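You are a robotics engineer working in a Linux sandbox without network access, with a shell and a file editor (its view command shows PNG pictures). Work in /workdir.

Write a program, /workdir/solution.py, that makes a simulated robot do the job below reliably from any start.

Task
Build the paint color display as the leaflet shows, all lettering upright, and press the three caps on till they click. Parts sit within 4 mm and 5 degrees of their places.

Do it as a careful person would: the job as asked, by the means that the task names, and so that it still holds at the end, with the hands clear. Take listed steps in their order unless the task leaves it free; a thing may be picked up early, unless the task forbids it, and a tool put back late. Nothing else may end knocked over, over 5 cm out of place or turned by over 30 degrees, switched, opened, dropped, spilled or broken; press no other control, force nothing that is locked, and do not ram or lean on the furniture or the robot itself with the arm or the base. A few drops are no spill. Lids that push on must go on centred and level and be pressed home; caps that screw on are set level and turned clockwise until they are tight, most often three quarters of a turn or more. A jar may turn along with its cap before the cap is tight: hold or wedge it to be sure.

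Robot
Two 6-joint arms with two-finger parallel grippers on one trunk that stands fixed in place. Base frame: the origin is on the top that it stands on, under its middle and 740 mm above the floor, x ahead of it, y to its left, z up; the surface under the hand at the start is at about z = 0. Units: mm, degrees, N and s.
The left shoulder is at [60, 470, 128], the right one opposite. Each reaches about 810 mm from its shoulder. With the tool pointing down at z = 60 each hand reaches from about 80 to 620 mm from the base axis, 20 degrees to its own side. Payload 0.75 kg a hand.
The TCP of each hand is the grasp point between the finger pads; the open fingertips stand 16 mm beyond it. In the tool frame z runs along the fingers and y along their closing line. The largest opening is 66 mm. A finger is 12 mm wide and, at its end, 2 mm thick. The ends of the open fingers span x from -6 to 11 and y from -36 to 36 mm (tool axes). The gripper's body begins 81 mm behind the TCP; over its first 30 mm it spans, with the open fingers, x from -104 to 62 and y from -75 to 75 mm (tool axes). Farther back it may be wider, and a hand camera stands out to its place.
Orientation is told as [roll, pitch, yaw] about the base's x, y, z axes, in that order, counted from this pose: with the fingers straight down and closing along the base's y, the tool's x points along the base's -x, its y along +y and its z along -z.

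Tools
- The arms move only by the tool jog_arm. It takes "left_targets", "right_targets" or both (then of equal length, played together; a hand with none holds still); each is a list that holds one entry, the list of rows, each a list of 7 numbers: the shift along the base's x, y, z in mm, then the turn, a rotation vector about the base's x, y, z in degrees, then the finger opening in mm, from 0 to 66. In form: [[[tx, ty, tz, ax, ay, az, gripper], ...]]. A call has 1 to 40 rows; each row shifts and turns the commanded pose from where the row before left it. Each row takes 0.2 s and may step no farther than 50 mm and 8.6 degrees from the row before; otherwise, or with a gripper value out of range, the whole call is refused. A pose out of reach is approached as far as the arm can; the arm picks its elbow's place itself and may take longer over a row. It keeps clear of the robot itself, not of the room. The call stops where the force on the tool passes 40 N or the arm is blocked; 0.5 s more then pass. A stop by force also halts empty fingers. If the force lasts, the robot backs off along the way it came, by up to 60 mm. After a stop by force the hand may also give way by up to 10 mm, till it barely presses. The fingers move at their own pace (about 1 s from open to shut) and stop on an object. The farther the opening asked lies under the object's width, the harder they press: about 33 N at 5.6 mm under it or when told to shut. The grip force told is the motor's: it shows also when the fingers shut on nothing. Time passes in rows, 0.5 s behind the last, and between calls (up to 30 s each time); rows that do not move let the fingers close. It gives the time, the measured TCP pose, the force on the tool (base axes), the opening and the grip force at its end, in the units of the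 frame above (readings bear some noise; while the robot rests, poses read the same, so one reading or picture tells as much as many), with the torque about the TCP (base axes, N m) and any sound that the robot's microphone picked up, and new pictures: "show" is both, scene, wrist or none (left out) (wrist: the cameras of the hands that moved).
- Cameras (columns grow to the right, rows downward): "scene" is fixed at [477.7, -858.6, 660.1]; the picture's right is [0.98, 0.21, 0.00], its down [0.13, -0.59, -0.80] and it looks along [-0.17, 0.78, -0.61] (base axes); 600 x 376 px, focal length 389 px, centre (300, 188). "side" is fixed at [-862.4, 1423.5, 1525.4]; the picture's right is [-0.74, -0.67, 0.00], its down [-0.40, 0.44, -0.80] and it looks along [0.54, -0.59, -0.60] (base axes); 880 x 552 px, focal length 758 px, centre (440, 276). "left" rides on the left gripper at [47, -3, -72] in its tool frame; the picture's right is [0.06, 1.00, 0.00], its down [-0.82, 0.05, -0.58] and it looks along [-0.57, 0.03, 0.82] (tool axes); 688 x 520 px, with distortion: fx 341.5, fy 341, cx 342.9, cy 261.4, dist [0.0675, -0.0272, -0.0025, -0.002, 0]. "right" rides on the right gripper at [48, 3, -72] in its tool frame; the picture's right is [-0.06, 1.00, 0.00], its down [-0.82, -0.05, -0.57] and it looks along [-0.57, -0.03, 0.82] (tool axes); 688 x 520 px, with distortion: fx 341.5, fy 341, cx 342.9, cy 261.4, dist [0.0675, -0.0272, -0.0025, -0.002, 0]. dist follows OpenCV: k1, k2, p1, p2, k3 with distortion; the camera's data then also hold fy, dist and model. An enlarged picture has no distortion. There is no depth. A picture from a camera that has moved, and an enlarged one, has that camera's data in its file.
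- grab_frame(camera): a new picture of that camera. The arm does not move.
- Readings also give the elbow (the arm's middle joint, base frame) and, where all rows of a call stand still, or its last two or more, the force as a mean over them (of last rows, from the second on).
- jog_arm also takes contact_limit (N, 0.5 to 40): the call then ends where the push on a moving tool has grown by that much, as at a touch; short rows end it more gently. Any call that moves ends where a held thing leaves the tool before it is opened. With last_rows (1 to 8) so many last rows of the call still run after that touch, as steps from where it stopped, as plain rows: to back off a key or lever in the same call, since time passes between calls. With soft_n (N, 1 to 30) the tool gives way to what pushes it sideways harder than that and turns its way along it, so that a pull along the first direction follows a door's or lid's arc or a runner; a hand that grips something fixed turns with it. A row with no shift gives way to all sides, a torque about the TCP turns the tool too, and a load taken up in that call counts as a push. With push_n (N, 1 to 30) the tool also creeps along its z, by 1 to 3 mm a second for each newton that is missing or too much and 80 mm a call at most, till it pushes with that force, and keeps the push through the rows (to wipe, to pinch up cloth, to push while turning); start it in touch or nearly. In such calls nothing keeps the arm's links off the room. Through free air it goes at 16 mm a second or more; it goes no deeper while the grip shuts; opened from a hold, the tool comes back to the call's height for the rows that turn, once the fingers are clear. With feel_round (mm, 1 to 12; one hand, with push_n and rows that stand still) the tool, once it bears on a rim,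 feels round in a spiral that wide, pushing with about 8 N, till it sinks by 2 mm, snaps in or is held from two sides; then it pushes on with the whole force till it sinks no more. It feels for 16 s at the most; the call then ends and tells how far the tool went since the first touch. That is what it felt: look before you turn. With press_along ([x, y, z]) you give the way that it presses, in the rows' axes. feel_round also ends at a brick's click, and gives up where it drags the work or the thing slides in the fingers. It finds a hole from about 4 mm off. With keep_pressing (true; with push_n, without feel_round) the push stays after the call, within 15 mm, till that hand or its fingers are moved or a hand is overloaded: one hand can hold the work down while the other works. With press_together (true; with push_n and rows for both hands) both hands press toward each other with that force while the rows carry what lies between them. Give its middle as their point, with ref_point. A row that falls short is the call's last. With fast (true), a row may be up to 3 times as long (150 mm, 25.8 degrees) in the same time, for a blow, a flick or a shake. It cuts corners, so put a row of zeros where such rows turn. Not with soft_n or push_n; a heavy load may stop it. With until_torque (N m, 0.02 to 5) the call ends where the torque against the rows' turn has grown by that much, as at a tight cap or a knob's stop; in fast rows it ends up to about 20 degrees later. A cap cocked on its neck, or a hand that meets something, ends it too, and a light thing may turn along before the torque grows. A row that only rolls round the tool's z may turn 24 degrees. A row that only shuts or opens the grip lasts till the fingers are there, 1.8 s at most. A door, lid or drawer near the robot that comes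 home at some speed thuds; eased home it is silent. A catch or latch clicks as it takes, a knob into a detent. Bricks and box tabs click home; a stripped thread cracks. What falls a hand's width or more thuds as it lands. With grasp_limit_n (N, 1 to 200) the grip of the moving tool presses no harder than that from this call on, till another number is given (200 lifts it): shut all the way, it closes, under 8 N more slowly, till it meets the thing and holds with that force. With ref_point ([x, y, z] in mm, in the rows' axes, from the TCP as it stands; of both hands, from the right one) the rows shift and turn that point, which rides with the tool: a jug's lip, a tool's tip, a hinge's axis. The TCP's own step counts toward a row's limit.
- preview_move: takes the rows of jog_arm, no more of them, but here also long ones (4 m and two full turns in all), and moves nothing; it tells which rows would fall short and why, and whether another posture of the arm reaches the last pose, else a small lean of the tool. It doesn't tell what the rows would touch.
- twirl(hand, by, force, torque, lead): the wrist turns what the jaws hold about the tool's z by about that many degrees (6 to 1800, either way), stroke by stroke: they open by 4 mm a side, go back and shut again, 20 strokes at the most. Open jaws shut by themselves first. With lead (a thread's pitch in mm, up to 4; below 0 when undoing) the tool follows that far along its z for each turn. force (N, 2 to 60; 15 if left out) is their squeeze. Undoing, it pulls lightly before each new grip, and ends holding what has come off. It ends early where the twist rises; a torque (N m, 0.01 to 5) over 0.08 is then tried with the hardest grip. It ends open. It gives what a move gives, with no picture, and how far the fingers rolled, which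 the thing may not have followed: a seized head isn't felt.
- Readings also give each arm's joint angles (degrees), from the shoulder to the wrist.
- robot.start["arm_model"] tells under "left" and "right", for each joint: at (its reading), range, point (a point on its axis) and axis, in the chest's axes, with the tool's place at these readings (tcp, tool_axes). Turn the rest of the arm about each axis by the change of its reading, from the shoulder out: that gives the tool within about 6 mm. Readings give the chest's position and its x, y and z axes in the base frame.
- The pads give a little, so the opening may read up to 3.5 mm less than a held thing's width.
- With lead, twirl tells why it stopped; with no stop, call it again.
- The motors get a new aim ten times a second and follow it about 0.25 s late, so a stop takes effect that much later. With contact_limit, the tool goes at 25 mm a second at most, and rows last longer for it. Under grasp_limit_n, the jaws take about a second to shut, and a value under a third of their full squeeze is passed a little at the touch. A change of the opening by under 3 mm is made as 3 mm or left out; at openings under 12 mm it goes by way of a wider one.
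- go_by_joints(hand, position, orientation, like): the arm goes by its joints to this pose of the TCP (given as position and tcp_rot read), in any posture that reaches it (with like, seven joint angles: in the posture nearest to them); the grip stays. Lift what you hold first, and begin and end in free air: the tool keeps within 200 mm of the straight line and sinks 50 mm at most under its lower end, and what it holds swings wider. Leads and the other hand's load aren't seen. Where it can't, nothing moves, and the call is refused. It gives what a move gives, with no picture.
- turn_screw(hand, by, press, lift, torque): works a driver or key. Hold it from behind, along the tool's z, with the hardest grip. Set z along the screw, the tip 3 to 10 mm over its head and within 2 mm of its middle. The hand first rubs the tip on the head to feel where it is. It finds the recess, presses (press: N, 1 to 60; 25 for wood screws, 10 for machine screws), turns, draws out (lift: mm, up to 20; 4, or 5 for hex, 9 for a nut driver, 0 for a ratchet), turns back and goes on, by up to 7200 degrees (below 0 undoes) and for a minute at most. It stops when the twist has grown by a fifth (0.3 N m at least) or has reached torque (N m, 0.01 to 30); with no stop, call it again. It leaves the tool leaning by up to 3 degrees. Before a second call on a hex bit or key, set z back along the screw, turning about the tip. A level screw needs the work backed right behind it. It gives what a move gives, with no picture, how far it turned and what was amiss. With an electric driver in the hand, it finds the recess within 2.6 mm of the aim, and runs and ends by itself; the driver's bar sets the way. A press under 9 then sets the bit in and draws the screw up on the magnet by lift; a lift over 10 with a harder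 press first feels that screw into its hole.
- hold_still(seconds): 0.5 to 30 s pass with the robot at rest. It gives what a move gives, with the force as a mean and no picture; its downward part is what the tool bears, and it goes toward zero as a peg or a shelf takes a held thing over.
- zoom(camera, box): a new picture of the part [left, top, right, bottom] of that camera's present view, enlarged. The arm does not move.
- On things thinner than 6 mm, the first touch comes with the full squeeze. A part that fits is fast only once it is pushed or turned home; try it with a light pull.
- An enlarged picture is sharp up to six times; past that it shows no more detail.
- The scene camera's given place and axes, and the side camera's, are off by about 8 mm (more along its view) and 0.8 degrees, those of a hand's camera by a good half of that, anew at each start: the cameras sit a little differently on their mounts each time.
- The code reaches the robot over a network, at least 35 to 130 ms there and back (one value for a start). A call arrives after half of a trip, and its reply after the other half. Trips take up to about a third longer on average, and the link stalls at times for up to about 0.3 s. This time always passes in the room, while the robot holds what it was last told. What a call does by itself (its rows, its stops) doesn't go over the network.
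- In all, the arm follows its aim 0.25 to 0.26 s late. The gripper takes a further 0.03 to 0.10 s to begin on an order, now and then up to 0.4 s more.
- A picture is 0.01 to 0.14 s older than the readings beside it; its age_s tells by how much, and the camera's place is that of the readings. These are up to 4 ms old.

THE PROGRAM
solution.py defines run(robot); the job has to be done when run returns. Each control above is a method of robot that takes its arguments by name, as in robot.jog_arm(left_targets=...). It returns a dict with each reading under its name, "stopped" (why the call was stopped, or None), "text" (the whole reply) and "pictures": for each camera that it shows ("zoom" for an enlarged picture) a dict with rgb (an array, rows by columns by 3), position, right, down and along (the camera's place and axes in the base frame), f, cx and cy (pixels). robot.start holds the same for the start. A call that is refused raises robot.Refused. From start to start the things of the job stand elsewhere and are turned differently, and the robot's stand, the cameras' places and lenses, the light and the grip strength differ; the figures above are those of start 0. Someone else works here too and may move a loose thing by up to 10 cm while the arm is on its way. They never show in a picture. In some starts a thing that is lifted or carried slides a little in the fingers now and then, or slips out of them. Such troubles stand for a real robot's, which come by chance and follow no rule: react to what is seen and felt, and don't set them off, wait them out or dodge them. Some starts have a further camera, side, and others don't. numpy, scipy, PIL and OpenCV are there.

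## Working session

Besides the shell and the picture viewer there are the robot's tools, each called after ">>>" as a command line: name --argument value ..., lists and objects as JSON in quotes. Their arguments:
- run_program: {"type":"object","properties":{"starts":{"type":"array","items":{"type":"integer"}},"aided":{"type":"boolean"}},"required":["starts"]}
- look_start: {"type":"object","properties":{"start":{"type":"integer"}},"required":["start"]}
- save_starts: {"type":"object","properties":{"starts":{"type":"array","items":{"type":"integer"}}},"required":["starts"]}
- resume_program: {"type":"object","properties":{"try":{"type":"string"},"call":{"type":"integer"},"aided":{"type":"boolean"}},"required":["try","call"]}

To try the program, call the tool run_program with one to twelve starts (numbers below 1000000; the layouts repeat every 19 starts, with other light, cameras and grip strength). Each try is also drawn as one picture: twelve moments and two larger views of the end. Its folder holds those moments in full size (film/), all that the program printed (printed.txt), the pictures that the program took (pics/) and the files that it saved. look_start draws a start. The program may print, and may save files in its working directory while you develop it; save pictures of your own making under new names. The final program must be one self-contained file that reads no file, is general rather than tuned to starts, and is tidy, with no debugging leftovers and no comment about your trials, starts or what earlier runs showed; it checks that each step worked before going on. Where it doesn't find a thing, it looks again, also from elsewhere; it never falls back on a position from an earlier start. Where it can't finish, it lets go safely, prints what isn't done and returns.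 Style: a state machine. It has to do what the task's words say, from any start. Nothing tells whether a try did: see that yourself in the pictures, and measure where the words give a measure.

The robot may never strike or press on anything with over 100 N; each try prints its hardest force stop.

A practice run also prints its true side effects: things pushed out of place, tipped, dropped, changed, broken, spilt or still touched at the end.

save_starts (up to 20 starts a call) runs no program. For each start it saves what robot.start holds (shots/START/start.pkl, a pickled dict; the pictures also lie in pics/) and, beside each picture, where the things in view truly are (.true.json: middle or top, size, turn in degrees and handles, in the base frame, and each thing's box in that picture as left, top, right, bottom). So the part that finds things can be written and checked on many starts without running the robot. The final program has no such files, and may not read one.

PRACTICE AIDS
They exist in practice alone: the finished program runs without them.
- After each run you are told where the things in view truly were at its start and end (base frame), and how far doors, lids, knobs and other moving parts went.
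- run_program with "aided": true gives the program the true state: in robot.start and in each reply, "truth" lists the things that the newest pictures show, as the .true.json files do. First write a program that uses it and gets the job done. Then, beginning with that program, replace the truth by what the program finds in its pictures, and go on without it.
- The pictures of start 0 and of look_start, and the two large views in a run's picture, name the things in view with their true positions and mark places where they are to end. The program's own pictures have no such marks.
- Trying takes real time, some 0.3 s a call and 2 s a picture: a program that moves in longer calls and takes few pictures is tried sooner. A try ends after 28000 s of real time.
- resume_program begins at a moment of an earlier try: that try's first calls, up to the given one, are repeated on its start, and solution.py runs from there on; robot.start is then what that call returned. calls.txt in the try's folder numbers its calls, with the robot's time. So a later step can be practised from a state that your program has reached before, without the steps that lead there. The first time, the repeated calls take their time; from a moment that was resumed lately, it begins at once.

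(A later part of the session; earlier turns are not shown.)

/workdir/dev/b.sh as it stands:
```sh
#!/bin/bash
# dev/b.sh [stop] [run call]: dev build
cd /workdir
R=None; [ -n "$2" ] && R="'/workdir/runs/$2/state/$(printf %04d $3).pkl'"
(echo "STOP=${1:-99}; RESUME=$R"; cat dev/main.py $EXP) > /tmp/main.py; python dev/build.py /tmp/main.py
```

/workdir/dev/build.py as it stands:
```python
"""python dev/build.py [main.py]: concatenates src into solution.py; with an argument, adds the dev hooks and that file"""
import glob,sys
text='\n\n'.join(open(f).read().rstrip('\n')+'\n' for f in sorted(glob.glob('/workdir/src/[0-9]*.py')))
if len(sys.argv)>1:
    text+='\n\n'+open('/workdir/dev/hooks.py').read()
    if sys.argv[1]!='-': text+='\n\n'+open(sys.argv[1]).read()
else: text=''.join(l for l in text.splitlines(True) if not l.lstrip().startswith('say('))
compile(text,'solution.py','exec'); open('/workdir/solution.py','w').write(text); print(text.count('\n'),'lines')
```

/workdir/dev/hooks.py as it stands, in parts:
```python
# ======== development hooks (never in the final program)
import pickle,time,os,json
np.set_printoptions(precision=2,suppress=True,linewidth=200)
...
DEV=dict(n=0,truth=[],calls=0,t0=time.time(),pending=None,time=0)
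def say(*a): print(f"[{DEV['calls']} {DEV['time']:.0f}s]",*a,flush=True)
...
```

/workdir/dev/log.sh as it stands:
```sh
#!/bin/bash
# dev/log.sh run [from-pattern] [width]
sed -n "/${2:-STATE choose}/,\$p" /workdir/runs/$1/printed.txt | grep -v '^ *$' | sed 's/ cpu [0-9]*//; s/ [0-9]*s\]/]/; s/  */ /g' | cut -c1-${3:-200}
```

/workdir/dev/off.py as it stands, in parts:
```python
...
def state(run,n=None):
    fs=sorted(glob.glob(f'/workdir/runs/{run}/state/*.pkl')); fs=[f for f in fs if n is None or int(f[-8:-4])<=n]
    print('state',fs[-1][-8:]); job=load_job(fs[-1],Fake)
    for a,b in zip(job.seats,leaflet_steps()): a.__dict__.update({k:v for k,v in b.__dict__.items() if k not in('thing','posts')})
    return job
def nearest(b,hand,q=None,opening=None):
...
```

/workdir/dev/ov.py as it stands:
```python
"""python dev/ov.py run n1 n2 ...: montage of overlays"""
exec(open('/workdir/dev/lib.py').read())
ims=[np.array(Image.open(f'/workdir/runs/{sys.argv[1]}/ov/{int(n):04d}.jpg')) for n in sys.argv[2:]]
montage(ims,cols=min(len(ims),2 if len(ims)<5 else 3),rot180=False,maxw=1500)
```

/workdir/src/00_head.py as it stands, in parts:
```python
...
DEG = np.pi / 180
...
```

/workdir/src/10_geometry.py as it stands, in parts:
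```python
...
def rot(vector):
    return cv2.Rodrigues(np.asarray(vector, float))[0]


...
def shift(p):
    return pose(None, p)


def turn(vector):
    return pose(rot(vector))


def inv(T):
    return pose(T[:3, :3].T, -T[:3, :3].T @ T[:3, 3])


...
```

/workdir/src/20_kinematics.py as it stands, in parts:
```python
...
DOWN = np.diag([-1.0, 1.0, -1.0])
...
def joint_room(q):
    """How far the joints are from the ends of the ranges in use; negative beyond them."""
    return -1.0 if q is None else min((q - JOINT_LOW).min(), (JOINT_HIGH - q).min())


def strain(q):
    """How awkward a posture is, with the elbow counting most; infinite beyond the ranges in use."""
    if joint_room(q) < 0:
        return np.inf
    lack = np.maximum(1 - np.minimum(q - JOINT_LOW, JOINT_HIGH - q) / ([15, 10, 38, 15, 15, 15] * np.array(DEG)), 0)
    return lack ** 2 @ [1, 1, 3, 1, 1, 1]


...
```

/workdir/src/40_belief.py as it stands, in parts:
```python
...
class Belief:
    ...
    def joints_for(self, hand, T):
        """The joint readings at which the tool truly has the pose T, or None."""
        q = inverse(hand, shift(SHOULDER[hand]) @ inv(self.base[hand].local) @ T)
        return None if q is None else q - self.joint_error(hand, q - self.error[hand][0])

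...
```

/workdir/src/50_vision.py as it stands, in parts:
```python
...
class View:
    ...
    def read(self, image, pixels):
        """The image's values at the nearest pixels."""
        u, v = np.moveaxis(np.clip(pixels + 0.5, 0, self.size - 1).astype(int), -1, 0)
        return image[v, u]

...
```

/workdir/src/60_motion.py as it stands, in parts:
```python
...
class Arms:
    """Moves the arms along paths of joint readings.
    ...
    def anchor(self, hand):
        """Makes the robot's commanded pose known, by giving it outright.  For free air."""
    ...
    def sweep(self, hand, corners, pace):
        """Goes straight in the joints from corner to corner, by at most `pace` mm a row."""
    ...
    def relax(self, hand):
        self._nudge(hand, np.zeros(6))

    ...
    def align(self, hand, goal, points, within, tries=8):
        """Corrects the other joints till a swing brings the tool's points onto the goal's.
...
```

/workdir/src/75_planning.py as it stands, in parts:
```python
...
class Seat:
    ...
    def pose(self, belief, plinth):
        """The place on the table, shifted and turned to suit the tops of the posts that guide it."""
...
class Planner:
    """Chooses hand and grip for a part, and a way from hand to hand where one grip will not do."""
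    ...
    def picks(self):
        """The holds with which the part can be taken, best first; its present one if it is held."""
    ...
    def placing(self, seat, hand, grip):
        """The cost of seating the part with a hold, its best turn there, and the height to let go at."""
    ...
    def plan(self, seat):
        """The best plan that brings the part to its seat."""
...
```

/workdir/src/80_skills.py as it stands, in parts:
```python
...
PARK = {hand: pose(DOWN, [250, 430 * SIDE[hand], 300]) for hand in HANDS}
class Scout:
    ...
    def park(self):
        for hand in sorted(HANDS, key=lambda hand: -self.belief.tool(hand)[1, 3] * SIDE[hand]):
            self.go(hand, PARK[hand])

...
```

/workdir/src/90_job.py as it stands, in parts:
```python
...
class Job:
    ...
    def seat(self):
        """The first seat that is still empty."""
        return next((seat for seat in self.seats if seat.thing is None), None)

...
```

```bash
cd /workdir; dev/log.sh 027_start44 "pick 10" 210 | head -52 | cut -c1-210; python dev/ov.py 027_start44 $(ls runs/027_start44/ov | sed 's/.jpg//' | awk '$1+0>=545 && $1+0<=640' | tail -12 | sed -n '1p;2p;9,12p')
```

```text
[523] STATE pick 10 pink pink 3.0 Lx20p48 seat 
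[528] pic527 left f342 tray:0.67/1.0/1.0mm pink:0.60/1.4/0.5mm pink:0.60/0.3/0.0mm
[534] pic528 left f762 pink:0.68/1.3/0.2mm
[534] STATE insert 10 pink pink 2.1 Lx21p48 seat 
[543] pic540 scene f2649 !plinth:0.44/1.7/0.3mm post:0.72/0.4/0.1mm post:0.69/0.5/0.0mm !post:0.47/0.4/0.0mm pink:0.58/3.0/5.3mm
[546] pic543 right f585 post:0.62/0.6/0.6mm post:0.57/3.0/1.8mm pink:0.63/1.9/2.9mm
[557] pic546 right f579 plinth:0.84/1.2/2.1mm post:0.78/1.8/0.4mm post:0.75/3.0/0.4mm post:0.65/4.9/1.0mm pink:0.59/1.5/0.2mm
[565] aligned 2.71 h 8.1 sd [1.21 0.88 1.74]
[567] pic557 right f723 plinth:0.74/0.5/0.2mm post:0.64/0.7/0.1mm !post:0.38/1.3/0.1mm post:0.75/0.9/0.1mm pink:0.64/2.8/4.6mm
[567] seen: depth -7.7 [ 1.84 -1.53 41.68 -0.21 0.13 -0.16]
the pink did not enter
[567] pic567 right f718 !plinth:0.26/0.4/0.1mm !post:0.46/1.5/0.5mm post:0.51/1.3/0.4mm !post:0.20/0.6/0.1mm pink:0.53/0.8/0.7mm
[567] STATE recover 10 pink
[568] STATE hand_over 10 pink pink 2.7 Lx18p72 air Rx-20p12
[574] pic573 right f342 pink:0.55/1.2/2.5mm
[582] pic574 right f571 pink:0.53/0.9/0.8mm
[582] STATE insert 10 pink pink 0.0 Rx-19p12 seat 
[589] pic585 scene f2660 !plinth:0.16/0.1/0.0mm !post:0.21/0.2/0.0mm !post:0.06/0.0/0.0mm !post:0.11/0.3/0.0mm pink:0.68/1.4/1.3mm
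[590] pic589 left f653 !post:0.35/1.5/2.3mm !post:0.26/1.3/2.3mm pink:0.76/3.5/3.1mm
[594] pic590 left f342 left:0.98/0.1 leaflet:0.55/0.6/0.5mm !post:0.19/0.7/0.4mm !post:0.28/1.8/1.1mm white:0.65/1.2/0.7mm !post:0.20/0.6/0.2mm !post:0.19/0.9/0.3mm
[595] pic594 left f766 !plinth:0.47/0.9/1.8mm !post:0.27/1.0/1.9mm !post:0.22/1.2/2.4mm !pink:0.46/0.9/0.4mm
[598] pic595 left f342 left:0.95/0.1 plinth:0.55/2.7/5.3mm tray:0.64/1.3/1.1mm !holder:0.18/1.2/0.6mm !leaflet:0.34/0.5/0.4mm !post:0.28/0.1/0.1mm !post:0.17/0.6/0.3mm !post:0.35/0.8/0.5mm !sign:0.20/1.3/0.5mm 
[599] pic598 left f720 plinth:0.80/2.7/5.2mm !post:0.18/2.5/1.3mm post:0.64/1.2/0.6mm !pink:0.30/0.5/0.1mm
[602] pic599 left f342 left:0.97/0.1 plinth:0.62/0.7/0.1mm !tray:0.42/0.3/0.1mm holder:0.55/1.8/0.7mm leaflet:0.66/0.8/0.8mm !post:0.20/0.9/0.2mm post:0.64/0.8/0.2mm !post:0.17/0.2/0.0mm !sign:0.20/0.3/0.1mm re
[603] pic602 left f753 plinth:0.69/3.2/6.0mm post:0.63/3.9/2.0mm !post:0.33/2.3/0.6mm !pink:0.30/1.8/0.7mm
the pink is not seen over its place
[603] pic603 left f342 left:0.95/0.1 plinth:0.54/0.9/0.2mm !tray:0.28/0.8/0.4mm !holder:0.00/5.1/2.0mm leaflet:0.56/0.4/0.3mm post:0.61/0.3/0.0mm !post:0.36/0.8/0.1mm !post:0.40/1.6/0.2mm !red:0.38/0.5/0.1mm bl
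[603] STATE recover 10 pink
[603] STATE insert 10 pink pink 0.1 Rx-20p11 seat 
[613] pic609 scene f2660 !plinth:0.15/0.1/0.0mm !post:0.27/0.2/0.0mm !post:0.06/0.1/0.0mm !post:0.12/0.3/0.0mm pink:0.65/0.9/0.3mm
[614] pic613 left f525 !post:0.21/1.4/2.1mm !post:0.22/1.2/2.1mm pink:0.56/0.8/1.3mm
[615] pic614 left f342 left:0.86/0.1 !plinth:0.20/0.8/0.8mm tray:0.80/0.6/0.9mm !holder:0.09/0.5/0.5mm !leaflet:0.31/0.3/0.1mm !post:0.12/1.3/0.9mm !post:0.20/0.3/0.2mm !post:0.18/1.9/0.8mm !red:0.20/0.2/0.1mm 
[616] pic615 left f526 !post:0.19/1.5/0.7mm !post:0.20/1.0/0.7mm !pink:0.43/0.5/0.0mm
[619] pic616 left f342 left:0.86/0.1 !plinth:0.14/1.8/1.0mm tray:0.84/0.3/0.1mm !holder:0.08/0.3/0.3mm leaflet:0.79/0.2/0.2mm !post:0.16/1.6/0.8mm !post:0.16/0.6/0.4mm !post:0.18/0.7/0.1mm !red:0.11/0.1/0.0mm !
[622] pic619 left f750 plinth:0.49/1.2/2.3mm !post:0.27/1.0/0.7mm !post:0.15/1.2/0.9mm pink:0.51/3.8/2.6mm
[623] pic622 left f844 plinth:0.96/2.3/4.4mm !post:0.14/1.1/0.4mm !post:0.11/0.7/0.4mm !pink:0.32/3.5/2.7mm
[628] pic623 left f342 left:0.91/0.1 !plinth:0.33/0.3/0.0mm !holder:0.26/1.3/1.0mm !leaflet:0.32/0.7/0.7mm !post:0.16/0.8/0.3mm !post:0.14/0.9/0.3mm !post:0.05/0.1/0.1mm sign:0.69/1.3/0.8mm !orange:0.16/0.2/0.1
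[630] aligned 0.32 h 16.6 sd [0.63 0.65 0.7 ]
[632] pic628 left f1018 !post:0.15/0.1/0.0mm !post:0.15/0.2/0.1mm !pink:0.18/1.8/1.3mm
[632] seen: depth 4.5 [ 0.89 1.17 29.52 -1.09 -1.29 -0.04]
[633] down: height 7.5 release 0.0
[637] pic632 left f1124 !post:0.14/0.2/0.1mm !post:0.06/0.3/0.1mm !pink:0.17/1.1/0.9mm
[637] STATE check 10 pink
[638] among 15 [0.77 0.79 0.16]
[638] among 20 [0.77 0.77 0.15]
[638] among 25 [0.76 0.72 0.14]
[641] pic638 left f1063 plinth:0.96/0.3/0.1mm !post:0.10/0.5/0.2mm !post:0.07/0.3/0.1mm
[641] among 15 [0.73 0.89 0.2 ]
[641] among 20 [0.72 0.9 0.22]
[644] pic641 left f582 !post:0.33/0.7/0.9mm !post:0.23/1.2/1.7mm
[644] among 15 [0.71 0.89 0.23]
[644] among 20 [0.72 0.88 0.25]
```

View /tmp/m.png

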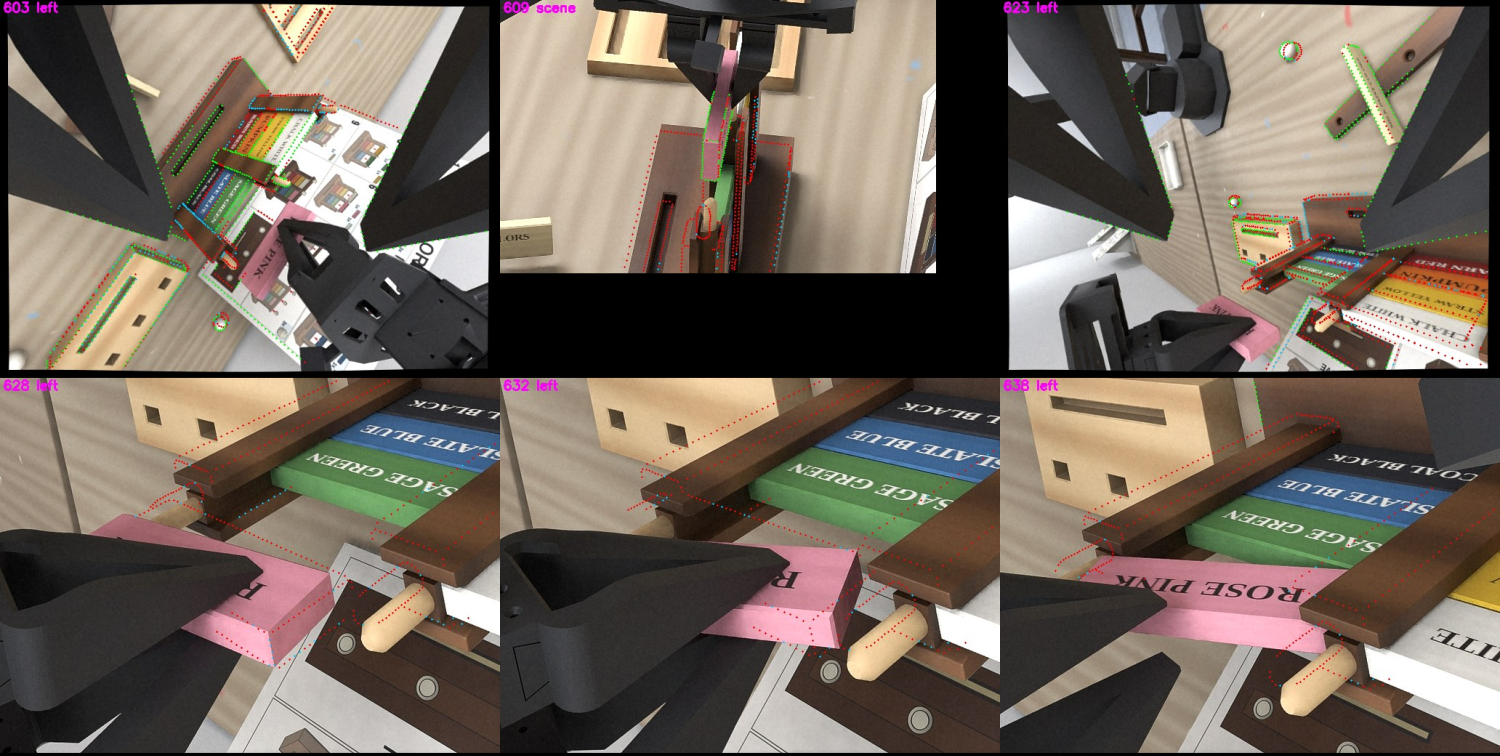

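```bash
cd /workdir; python dev/ov.py 027_start44 528 540 543 546 557 567; sed -n '555,568p' runs/027_start44/calls.txt | cut -c1-260
```

```text
555 1124.8 s jog_arm
556 1126.0 s jog_arm
557 1126.1 s zoom
558 1128.0 s jog_arm
559 1129.3 s jog_arm
560 1130.5 s jog_arm
561 1131.7 s jog_arm
562 1132.9 s jog_arm
563 1134.1 s jog_arm
564 1135.3 s jog_arm
565 1136.5 s jog_arm
566 1137.7 s jog_arm
567 1137.8 s zoom
568 1140.8 s jog_arm
```

View /tmp/m.png

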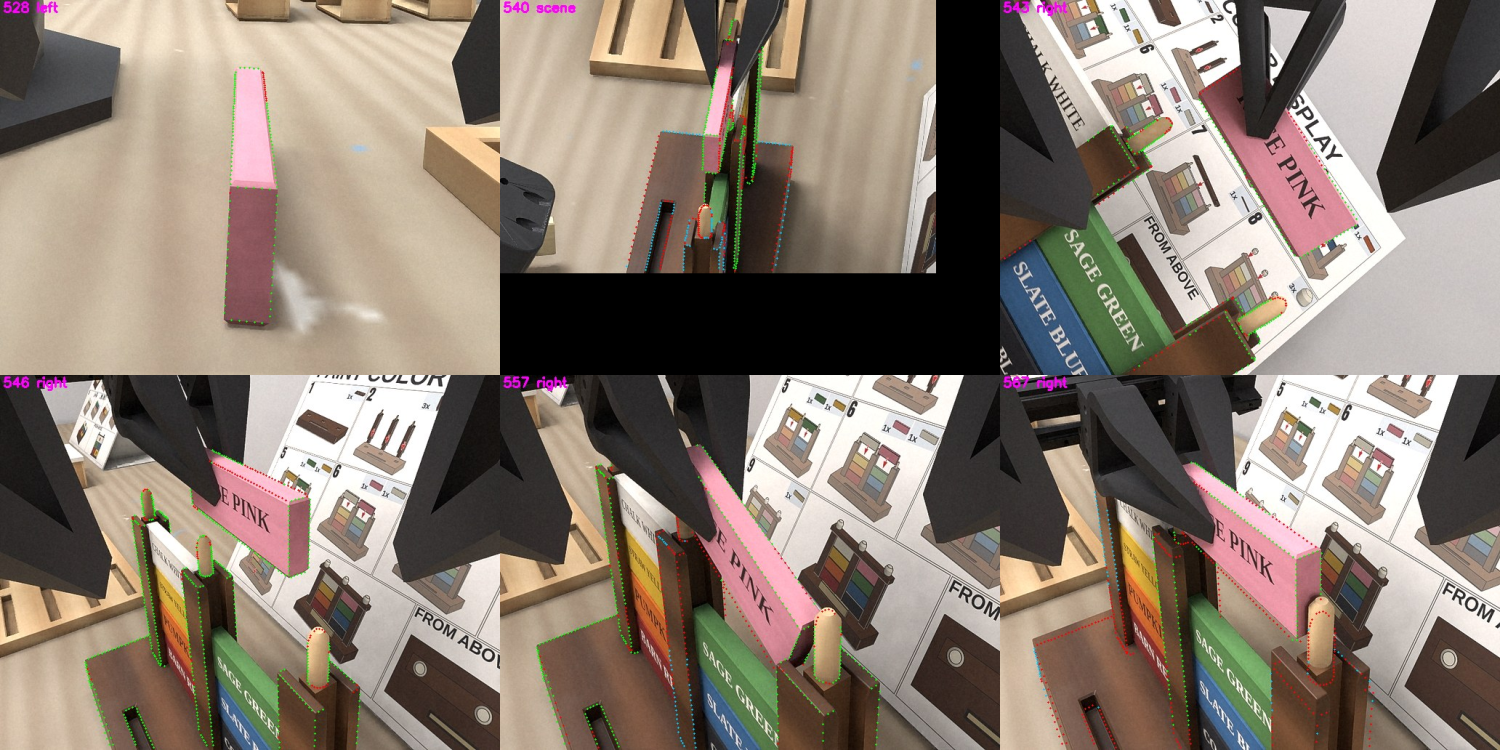

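```bash
cd /workdir; python dev/ov.py 027_start44 540 543 546 567; cat dev/off.py
```

```text
"""offline access to a saved job state: job=state('025_start31',159)"""
exec(open('/workdir/dev/lib.py').read())
import os
def say(*a): print(*a)
_h=open('/workdir/dev/hooks.py').read(); exec(_h[_h.index('CLASSES='):])
_m=open('/workdir/dev/main.py').read(); exec(_m[:_m.index('def truth_line')])
class Fake:
    start={}
    class Refused(Exception): pass
def state(run,n=None):
    fs=sorted(glob.glob(f'/workdir/runs/{run}/state/*.pkl')); fs=[f for f in fs if n is None or int(f[-8:-4])<=n]
    print('state',fs[-1][-8:]); job=load_job(fs[-1],Fake)
    for a,b in zip(job.seats,leaflet_steps()): a.__dict__.update({k:v for k,v in b.__dict__.items() if k not in('thing','posts')})
    return job
def nearest(b,hand,q=None,opening=None):
    q=b.joints[hand] if q is None else q; opening=b.opening[hand] if opening is None else opening
    up,fo,to=b.true_links(hand,q)[:3]; parts=dict(upper=UPPER_BOX.at(up),fore=FORE_BOX.at(fo),palm=PALM.at(to),fingers=finger_boxes(opening).at(to))
    for t in b.things:
        if t.parent==hand: parts['load']=t.shape.boxes.at(to@t.local)
    obs={t.name+str(k):t.shape.boxes.at(b.where(t)) for k,t in enumerate(b.things) if t.known and t.parent!=hand}; obs.update(mast=MAST,feet=ARM_FEET,room=ROOM,other=b.arm_boxes(OTHER[hand]).grown(4))
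    r=[(round(p.gap(o),1),pn,on) for pn,p in parts.items() for on,o in obs.items()]+[(round(p.gap(parts['upper']),1),pn,'upper') for pn,p in parts.items() if pn in('palm','fingers','load')]
    return [(float(a),x,y) for a,x,y in sorted(r)[:3]]
```

View /tmp/m.png

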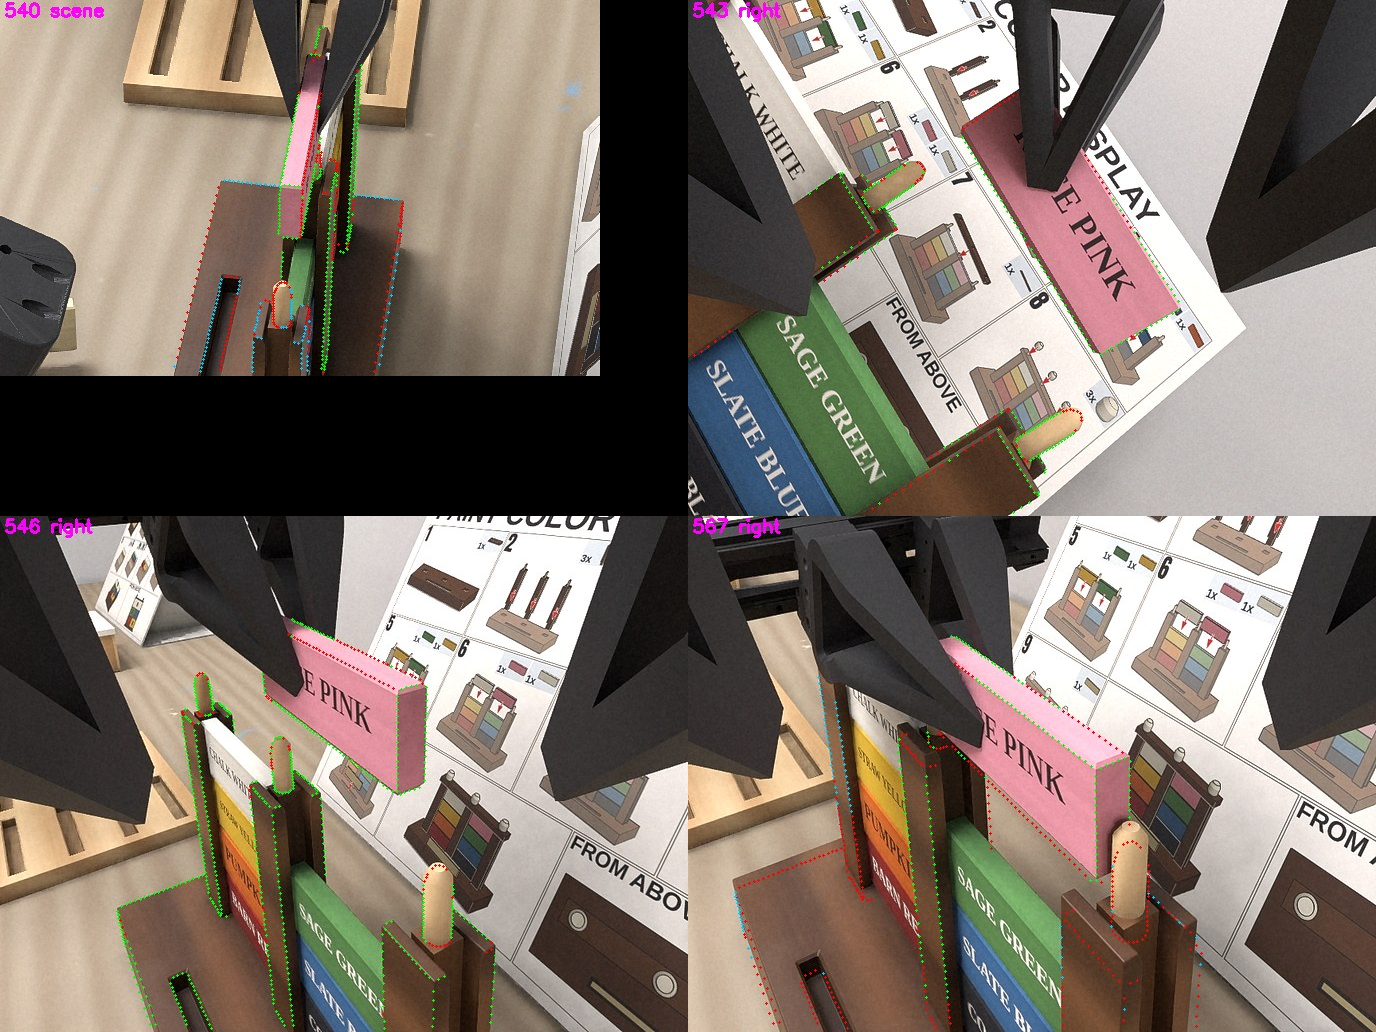

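```bash
cd /workdir; dev/log.sh 027_start50 "insert 7" 230 | head -48; python dev/ov.py 027_start50 $(ls runs/027_start50/ov | sed 's/.jpg//' | awk '$1+0>=380 && $1+0<=475' | tr '\n' ' ' | cut -d' ' -f1-12)
```

```text
[365] STATE insert 7 yellow yellow 2.9 LEx29p0 seat 
[374] pic371 scene f3083 !plinth:0.47/0.7/0.2mm post:0.54/0.6/0.2mm !post:0.41/0.2/0.0mm yellow:0.60/2.8/4.3mm
[378] pic374 right f793 post:0.75/1.1/1.3mm post:0.72/1.4/0.3mm post:0.55/2.1/0.3mm yellow:0.96/2.3/0.4mm
[379] pic378 right f686 plinth:0.91/1.4/2.3mm post:0.59/0.3/0.0mm post:0.80/1.5/0.3mm post:0.56/1.5/0.2mm !yellow:0.47/1.6/0.3mm
[397] pic379 right f342 right:0.81/0.2 plinth:0.70/0.2/0.0mm tray:0.71/1.3/0.3mm !post:0.47/0.6/0.0mm post:0.81/0.3/0.0mm post:0.55/0.6/0.0mm sign:0.56/0.2/0.0mm red:0.66/0.5/0.3mm orange:0.53/1.5/1.1mm blue:0.85/0.7/0.3mm white:0
[405] aligned 3.53 h -8.4 sd [0.42 0.51 0.92]
[407] pic397 right f858 post:0.59/0.4/0.1mm post:0.75/0.7/0.1mm post:0.96/0.4/0.1mm yellow:0.67/1.2/0.7mm
[407] seen: depth 3.2 [ 4.3 2.12 62.85 0.1 0.15 0.48]
[408] down: height 13.8 release 13.142857142857146
[411] pic407 right f846 plinth:0.78/1.2/0.4mm post:0.51/1.1/0.1mm post:0.55/0.3/0.0mm post:0.91/0.6/0.1mm yellow:0.56/0.9/0.2mm
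[411] STATE check 7 yellow
[415] pic412 right f984 !plinth:0.22/1.3/0.4mm !post:0.12/1.2/0.3mm !post:0.34/1.4/0.3mm
[415] among 0 [0.87 0.81 0.57]
[415] among 5 [1. 0.81 0.56]
[415] among 10 [0.93 0.8 0.54]
[415] among 15 [0.87 0.78 0.09]
[415] CHECK [-0.04 0.19 4.69 -0.98 -1.19 -0.03]
the yellow is not home yet
[415] pic415 right f769 !post:0.26/1.6/1.5mm post:0.57/2.7/2.3mm post:0.76/0.7/0.2mm yellow:0.57/2.7/4.7mm
[415] STATE press 7 yellow
[425] STATE check 7 yellow
[429] among 0 [0.97 0.9 0.53]
[429] among 5 [0.93 0.88 0.53]
[429] among 10 [0.78 0.9 0.51]
[429] CHECK [-0. -0.05 0.33 -0.86 -0.34 -0.09]
[429] pic429 left f844 !post:0.38/2.6/3.5mm !post:0.26/1.5/2.0mm yellow:0.53/1.2/0.9mm
[429] TRUTH plinth [412.0, -83.0, 17.0] 88.0 grooved[-103,14,82]y0t2 grooved[3,14,82]y0t2 grooved[101,14,82]y0t0 red[-49,14,33]y0t0 orange[-49,14,65]y1t0 yellow[-47,15,97]y-1t1 black[51,14,33]y0t0 blue[52,14,65]y0t1
[429] STATE pick 8 green green 0.7 Rx-20p24 seat 
[436] pic435 right f342 right:0.97/0.1 plinth:0.59/0.5/0.5mm tray:0.91/2.0/1.3mm post:0.54/0.2/0.1mm !sign:0.19/0.3/0.1mm green:0.64/1.5/0.4mm !cap:0.35/1.6/0.7mm rail:0.75/1.4/0.3mm !sign:0.32/0.1/0.0mm cap:0.78/0.2/1.3mm green:0
[442] pic436 right f603 green:0.50/0.1/0.0mm
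[442] STATE insert 8 green green 0.4 Rx-20p23 seat 
[448] pic445 scene f3083 !plinth:0.32/0.4/0.1mm !post:0.25/0.7/0.0mm
[451] pic448 left f697 !post:0.24/0.1/0.2mm post:0.66/0.9/0.6mm green:0.76/0.4/0.7mm
[452] pic451 left f662 plinth:0.96/0.8/1.7mm post:0.51/1.2/0.7mm !post:0.13/0.1/0.0mm post:0.54/3.2/1.8mm !green:0.40/1.4/0.6mm
[456] pic452 left f342 left:0.85/0.3 plinth:0.57/0.8/0.2mm !holder:0.46/1.8/0.5mm leaflet:0.77/0.2/0.1mm post:0.65/0.3/0.0mm !post:0.16/0.2/0.0mm !post:0.45/0.8/0.1mm !sign:0.41/0.4/0.1mm !red:0.03/0.2/0.2mm black:0.76/0.9/0.6mm o
[460] pic456 left f497 plinth:0.71/0.8/1.4mm !post:0.46/2.5/0.6mm !post:0.39/1.2/0.2mm post:0.59/1.1/0.2mm green:0.80/0.8/1.2mm
[465] pic460 left f601 plinth:0.66/1.6/2.4mm !post:0.03/0.0/0.0mm !post:0.20/1.1/0.6mm post:0.57/2.3/0.5mm green:0.68/1.3/0.4mm
[465] aligned 0.31 h 7.6 sd [0.59 0.54 0.68]
[467] pic465 left f811 plinth:0.88/0.8/0.2mm !post:0.13/0.2/0.0mm post:0.57/1.0/0.1mm !green:0.25/0.7/0.4mm
[467] seen: depth 6.5 [-0.91 0.27 59.49 -0.51 -1.13 -0.09]
[468] down: height 9.1 release 6.571428571428569
[471] pic467 left f872 plinth:0.82/1.2/0.2mm !post:0.15/0.1/0.0mm !post:0.21/0.6/0.0mm !green:0.14/0.7/0.4mm
[471] STATE check 8 green
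[472] among 10 [0.7 0.9 0.16]
[472] among 15 [0.76 0.89 0.28]
[472] among 20 [0.72 0.87 0.28]
[472] among 25 [0.74 0.89 0.22]
[476] pic472 left f1037 plinth:0.68/0.8/0.2mm !post:0.19/2.7/0.6mm !post:0.19/0.3/0.0mm
```

View /tmp/m.png

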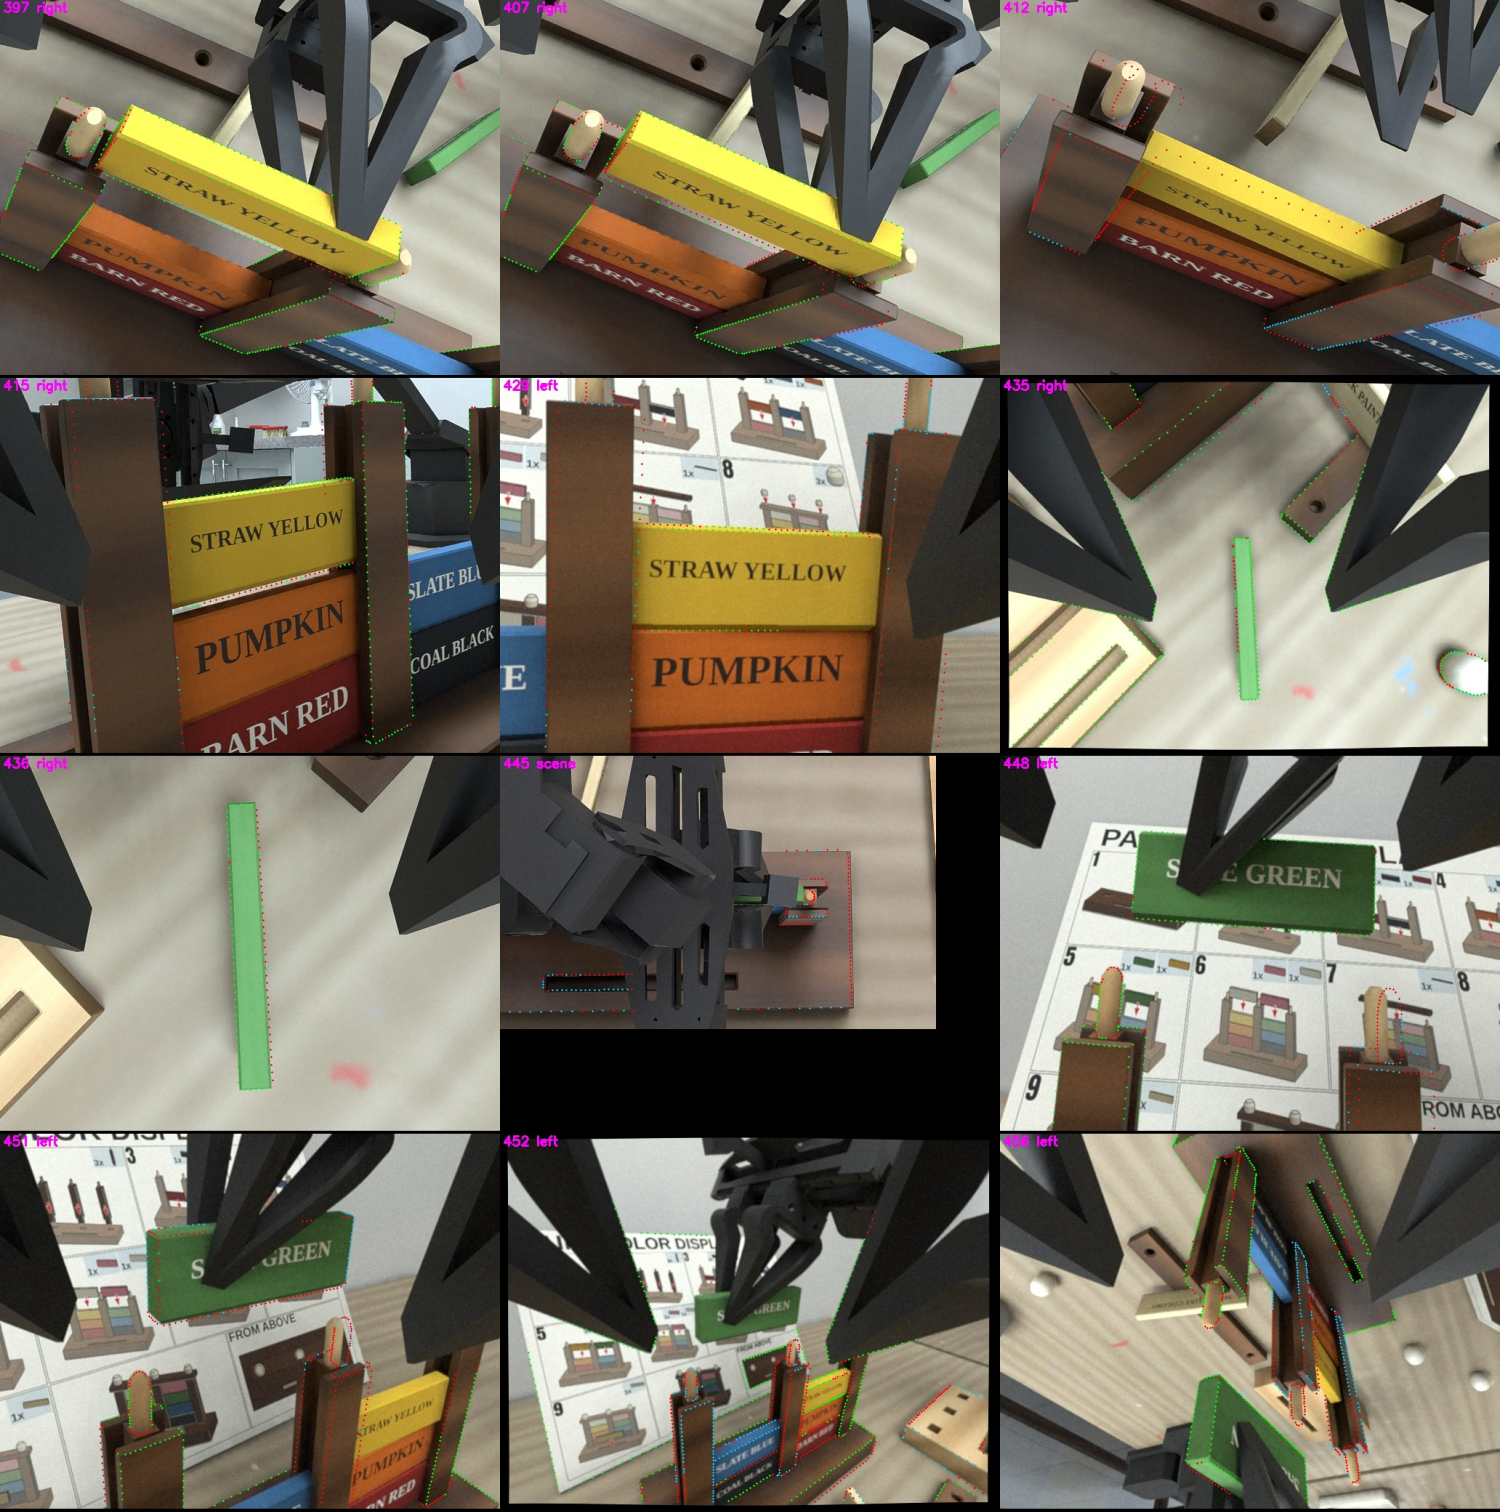

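```bash
cd /workdir; cat > /tmp/a.py <<'EOF'
exec(open('/workdir/dev/off.py').read())
for run,n in (('027_start50',365),('027_start44',534)):
    job=state(run,n); b=job.belief; th=job.plan.thing; hand=th.parent; seat=job.seat
    pl=Planner(b,job.plinth,th); c,spin,rel=pl.placing(seat,hand,pl.picks()[0].grip)
    for off in (seat.hover,Z*seat.entry,Z*rel):
        T=seat.pose(b,job.plinth)@shift(off)@spin@inv(th.local); q=b.joints_for(hand,T)
        print(hand,q/DEG,round(strain(q),2),nearest(b,hand,q))
EOF
python /tmp/a.py; grep -h "aligned" runs/027_*/printed.txt | awk '{print $4,$6}' | sort -n | awk '{printf "%s/%s ",$1,$2}'; echo; grep -B12 -E "aligned [1-9]" runs/027_*/printed.txt | grep -E "insert|aligned [1-9]" | cut -c1-130
```

```text
state 0365.pkl
left [-79.06  57.84  35.59  93.78  75.64  -9.92] 1.27 [(-21.3, 'palm', 'other'), (-8.9, 'fingers', 'other'), (8.4, 'fingers', 'post6')]
left [-79.08  59.63  39.38  95.13  75.77 -15.66] 1.02 [(-21.3, 'palm', 'other'), (-19.0, 'fingers', 'other'), (-0.3, 'fingers', 'post6')]
left [-79.1   63.94  41.08  96.56  76.07 -21.84] 1.37 [(-0.3, 'fingers', 'post6'), (0.5, 'load', 'post5'), (0.5, 'load', 'post6')]
state 0534.pkl
left [-51.25  43.16  35.68 -30.95  63.85  44.89] 1.23 [(14.6, 'load', 'post5'), (14.7, 'load', 'post6'), (15.1, 'fingers', 'other')]
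left [-51.23  41.45  46.13 -33.56  56.52  50.31] 0.4 [(0.6, 'load', 'post5'), (0.6, 'load', 'post6'), (2.4, 'fingers', 'post5')]
left [-51.22  41.4   50.05 -35.06  53.36  52.99] 0.21 [(0.6, 'load', 'post5'), (0.6, 'load', 'post6'), (1.1, 'fingers', 'post5')]
0.07/2.4 0.09/8.3 0.1/4.5 0.1/9.5 0.16/4.2 0.16/7.9 0.17/7.6 0.18/3.4 0.19/1.9 0.19/6.6 0.23/10.1 0.23/5.9 0.23/6.7 0.24/5.0 0.24/8.3 0.25/5.8 0.26/6.8 0.27/4.4 0.27/4.8 0.27/6.5 0.28/5.5 0.28/5.8 0.28/7.9 0.28/9.0 0.28/9.4 0.29/6.8 0.29/7.6 0.3/6.0 0.31/6.2 0.31/7.3 0.31/7.6 0.32/16.6 0.33/6.0 0.33/7.3 0.34/0.3 0.34/4.7 0.35/9.5 0.36/1.7 0.36/2.6 0.37/10.5 0.37/9.3 0.38/15.5 0.38/4.1 0.38/4.1 0.38/9.5 0.39/10.2 0.39/4.8 0.39/7.2 0.39/8.6 0.4/5.0 0.4/6.9 0.41/5.3 0.41/7.0 0.42/6.8 0.43/9.2 0.44/2.5 0.44/4.6 0.44/7.9 0.45/6.0 0.65/6.9 0.65/8.5 0.98/7.6 0.99/7.7 1.01/0.0 1.05/5.1 1.08/12.4 1.08/4.1 1.21/8.7 1.22/7.3 1.25/2.4 1.32/6.4 1.63/10.6 1.65/7.0 1.83/10.9 1.92/1.5 2.01/4.8 2.01/9.0 2.25/3.7 2.29/10.2 2.71/8.1 2.74/3.2 2.82/13.3 3.53/-8.4 4.32/2.3 5.05/-0.7 5.67/-0.2 
runs/027_start43/printed.txt-[505 1099s] STATE insert 8 green green 0.3 Rx1p11 seat  cpu 110
runs/027_start43/printed.txt:[535 1164s] aligned 1.21 h 8.7 sd [0.51 0.64 0.35]
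runs/027_start43/printed.txt-[554 1206s] STATE insert 9 white white 0.5 Rx9p47 seat  cpu 117
runs/027_start43/printed.txt:[582 1259s] aligned 1.25 h 2.4 sd [0.49 0.48 0.52]
runs/027_start43/printed.txt-[602 1300s] STATE insert 10 pink pink 0.0 Rx0p23 seat  cpu 121
runs/027_start43/printed.txt:[632 1368s] aligned 2.25 h 3.7 sd [0.44 0.51 0.43]
runs/027_start43/printed.txt-[668 1446s] STATE insert 11 rail rail 0.0 Rx-0p0 seat  cpu 129
runs/027_start43/printed.txt:[690 1490s] aligned 1.01 h 0.0 sd [0.48 0.41 0.37]
runs/027_start43/printed.txt-[755 1616s] STATE insert 13 cap cap 0.0 Rx0p1 seat  cpu 139
runs/027_start43/printed.txt:[778 1656s] aligned 1.92 h 1.5 sd [0.45 0.58 0.43]
runs/027_start43/printed.txt-[882 1890s] STATE insert 15 sign sign 0.7 Lx56p63 seat  cpu 163
runs/027_start43/printed.txt:[912 1946s] aligned 5.67 h -0.2 sd [0.73 0.37 0.61]
runs/027_start43/printed.txt-[915 1950s] STATE insert 15 sign sign 0.7 Lx56p62 seat  cpu 165
runs/027_start43/printed.txt:[942 1991s] aligned 4.32 h 2.3 sd [0.64 0.37 0.57]
runs/027_start43/printed.txt-[945 1995s] STATE insert 15 sign sign 0.6 Lx57p61 seat  cpu 169
runs/027_start43/printed.txt:[972 2043s] aligned 5.05 h -0.7 sd [0.68 0.59 0.54]
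runs/027_start43/printed.txt-[975 2047s] STATE insert 15 sign sign 0.5 Lx55p61 seat  cpu 173
runs/027_start43/printed.txt:[1003 2096s] aligned 1.05 h 5.1 sd [0.76 0.32 0.59]
runs/027_start43/printed.txt-[1006 2100s] STATE insert 15 sign sign 0.7 Lx55p60 seat  cpu 177
runs/027_start43/printed.txt:[1032 2153s] aligned 1.32 h 6.4 sd [0.68 0.37 0.6 ]
runs/027_start43/printed.txt-[1035 2157s] STATE insert 15 sign sign 0.5 Lx56p59 seat  cpu 180
runs/027_start43/printed.txt:[1060 2202s] aligned 1.22 h 7.3 sd [0.8  0.41 0.69]
runs/027_start43/printed.txt-[1063 2206s] STATE insert 15 sign sign 0.6 Lx56p58 seat  cpu 184
runs/027_start43/printed.txt:[1090 2254s] aligned 1.08 h 4.1 sd [0.74 0.43 0.69]
runs/027_start44/printed.txt-[534 1072s] STATE insert 10 pink pink 2.1 Lx21p48 seat  cpu 101
runs/027_start44/printed.txt:[565 1136s] aligned 2.71 h 8.1 sd [1.21 0.88 1.74]
runs/027_start45/printed.txt-[327 628s] STATE insert 6 blue blue 2.0 Lx-10p37 seat  cpu 68
runs/027_start45/printed.txt:[350 682s] aligned 1.65 h 7.0 sd [0.46 0.44 0.47]
runs/027_start45/printed.txt-[568 1161s] STATE insert 11 rail rail 0.0 Rx20p1 seat  cpu 108
runs/027_start45/printed.txt:[598 1219s] aligned 2.74 h 3.2 sd [0.69 0.54 0.67]
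runs/027_start45/printed.txt-[698 1433s] STATE insert 14 cap cap 0.2 Rx2p1 seat  cpu 128
runs/027_start45/printed.txt:[725 1488s] aligned 2.29 h 10.2 sd [0.53 0.66 0.41]
runs/027_start50/printed.txt-[365 759s] STATE insert 7 yellow yellow 2.9 LEx29p0 seat  cpu 90
runs/027_start50/printed.txt:[405 830s] aligned 3.53 h -8.4 sd [0.42 0.51 0.92]
runs/027_start51/printed.txt-[163 302s] STATE insert 2 post post 0.0 Rx1p0 seat  cpu 51
runs/027_start51/printed.txt:[189 358s] aligned 1.63 h 10.6 sd [0.58 0.67 0.29]
runs/027_start51/printed.txt-[482 995s] STATE insert 10 pink pink 0.0 Rx0p0 seat  cpu 110
runs/027_start51/printed.txt:[512 1056s] aligned 1.08 h 12.4 sd [0.53 0.55 0.44]
runs/027_start51/printed.txt-[535 1102s] STATE insert 11 rail rail 0.0 Rx-60p14 seat  cpu 117
runs/027_start51/printed.txt:[563 1147s] aligned 2.01 h 9.0 sd [0.55 0.39 0.67]
runs/027_start51/printed.txt-[584 1190s] STATE insert 12 cap cap 0.3 Rx0p30 seat  cpu 122
runs/027_start51/printed.txt:[617 1253s] aligned 1.83 h 10.9 sd [0.53 0.7  0.58]
runs/027_start51/printed.txt-[798 1682s] STATE insert 15 sign sign 0.6 Lx-55p58 seat  cpu 159
runs/027_start51/printed.txt:[827 1737s] aligned 2.01 h 4.8 sd [0.58 0.34 0.6 ]
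runs/027_start51/printed.txt-[830 1740s] STATE insert 15 sign sign 0.7 Lx-53p58 seat  cpu 164
runs/027_start51/printed.txt:[853 1786s] aligned 2.82 h 13.3 sd [0.6  0.56 0.76]
```

```bash
cd /workdir; cat >> dev/hooks.py <<'EOF'
MOVES=[]
_play0=Arms._play
def _play(self,hand,aims,**o):
    e=dict(call=DEV['calls']+1,hand=hand,aim0=self.aim[hand].copy(),aims=np.array(aims),q0=self.belief.joints[hand].copy(),way=self.way[hand].copy(),opt=o,anch=self.anchored[hand],why=sys._getframe(1).f_code.co_name+'<'+sys._getframe(2).f_code.co_name,trim=self.trim[hand].copy(),grip=self.grip[hand])
    try: _play0(self,hand,aims,**o)
    finally:
        e.update(q1=self.belief.joints[hand].copy(),force=self.reading.get(hand+'_force'),torque=self.reading.get(hand+'_wrist_torque'),raw=self.reading.get(hand+'_joint angles'),width=self.belief.opening[hand])
        with open('moves.pkl','ab') as f: pickle.dump(e,f)
Arms._play=_play
EOF
sed -i 's/^import pickle,time,os,json/import pickle,time,os,json,sys/' dev/hooks.py
cat >> dev/lib.py <<'EOF'
def moves(run):
    out=[]
    with open(f'/workdir/runs/{run}/moves.pkl','rb') as f:
        while True:
            try: out.append(pickle.load(f))
            except EOFError: return out
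EOF
cat > /tmp/exp.py <<'EOF'
def experiment(job):
    w=job.worker; b=job.belief; arms=w.arms; rng=np.random.default_rng(1)
    w.park()
    for hand,poses in (('right',[(400,-160,260,0,90),(280,-20,260,15,90),(400,-60,250,30,60)]),('left',[(300,0,260,20,-90),(390,-40,270,45,-80)])):
        for x,y,z,p,yaw in poses:
            T=pose(rot(Z*yaw*DEG)@rot(Y*-p*DEG)@DOWN,[x,y,z]); q=b.joints_for(hand,T)
            if joint_room(q)<0: say('skip',hand,x,y); continue
            arms.anchor(hand); arms.sweep(hand,[q],40); arms.relax(hand)
            pts=np.array([[-100,0,10.],[100,0,10]])
            for k in range(3):
                G=shift(rng.normal(0,2,3)-Z*10)@T@turn(rng.normal(0,.7*DEG,3)); c=DEV['calls']
                m=arms.align(hand,G,pts,.45); say(hand,np.round(q/DEG),'miss',round(m,2),DEV['calls']-c)
        arms.sweep(hand,[b.joints_for(hand,PARK[hand])],40)
EOF
EXP=/tmp/exp.py dev/b.sh
```

```text
2466 lines
```

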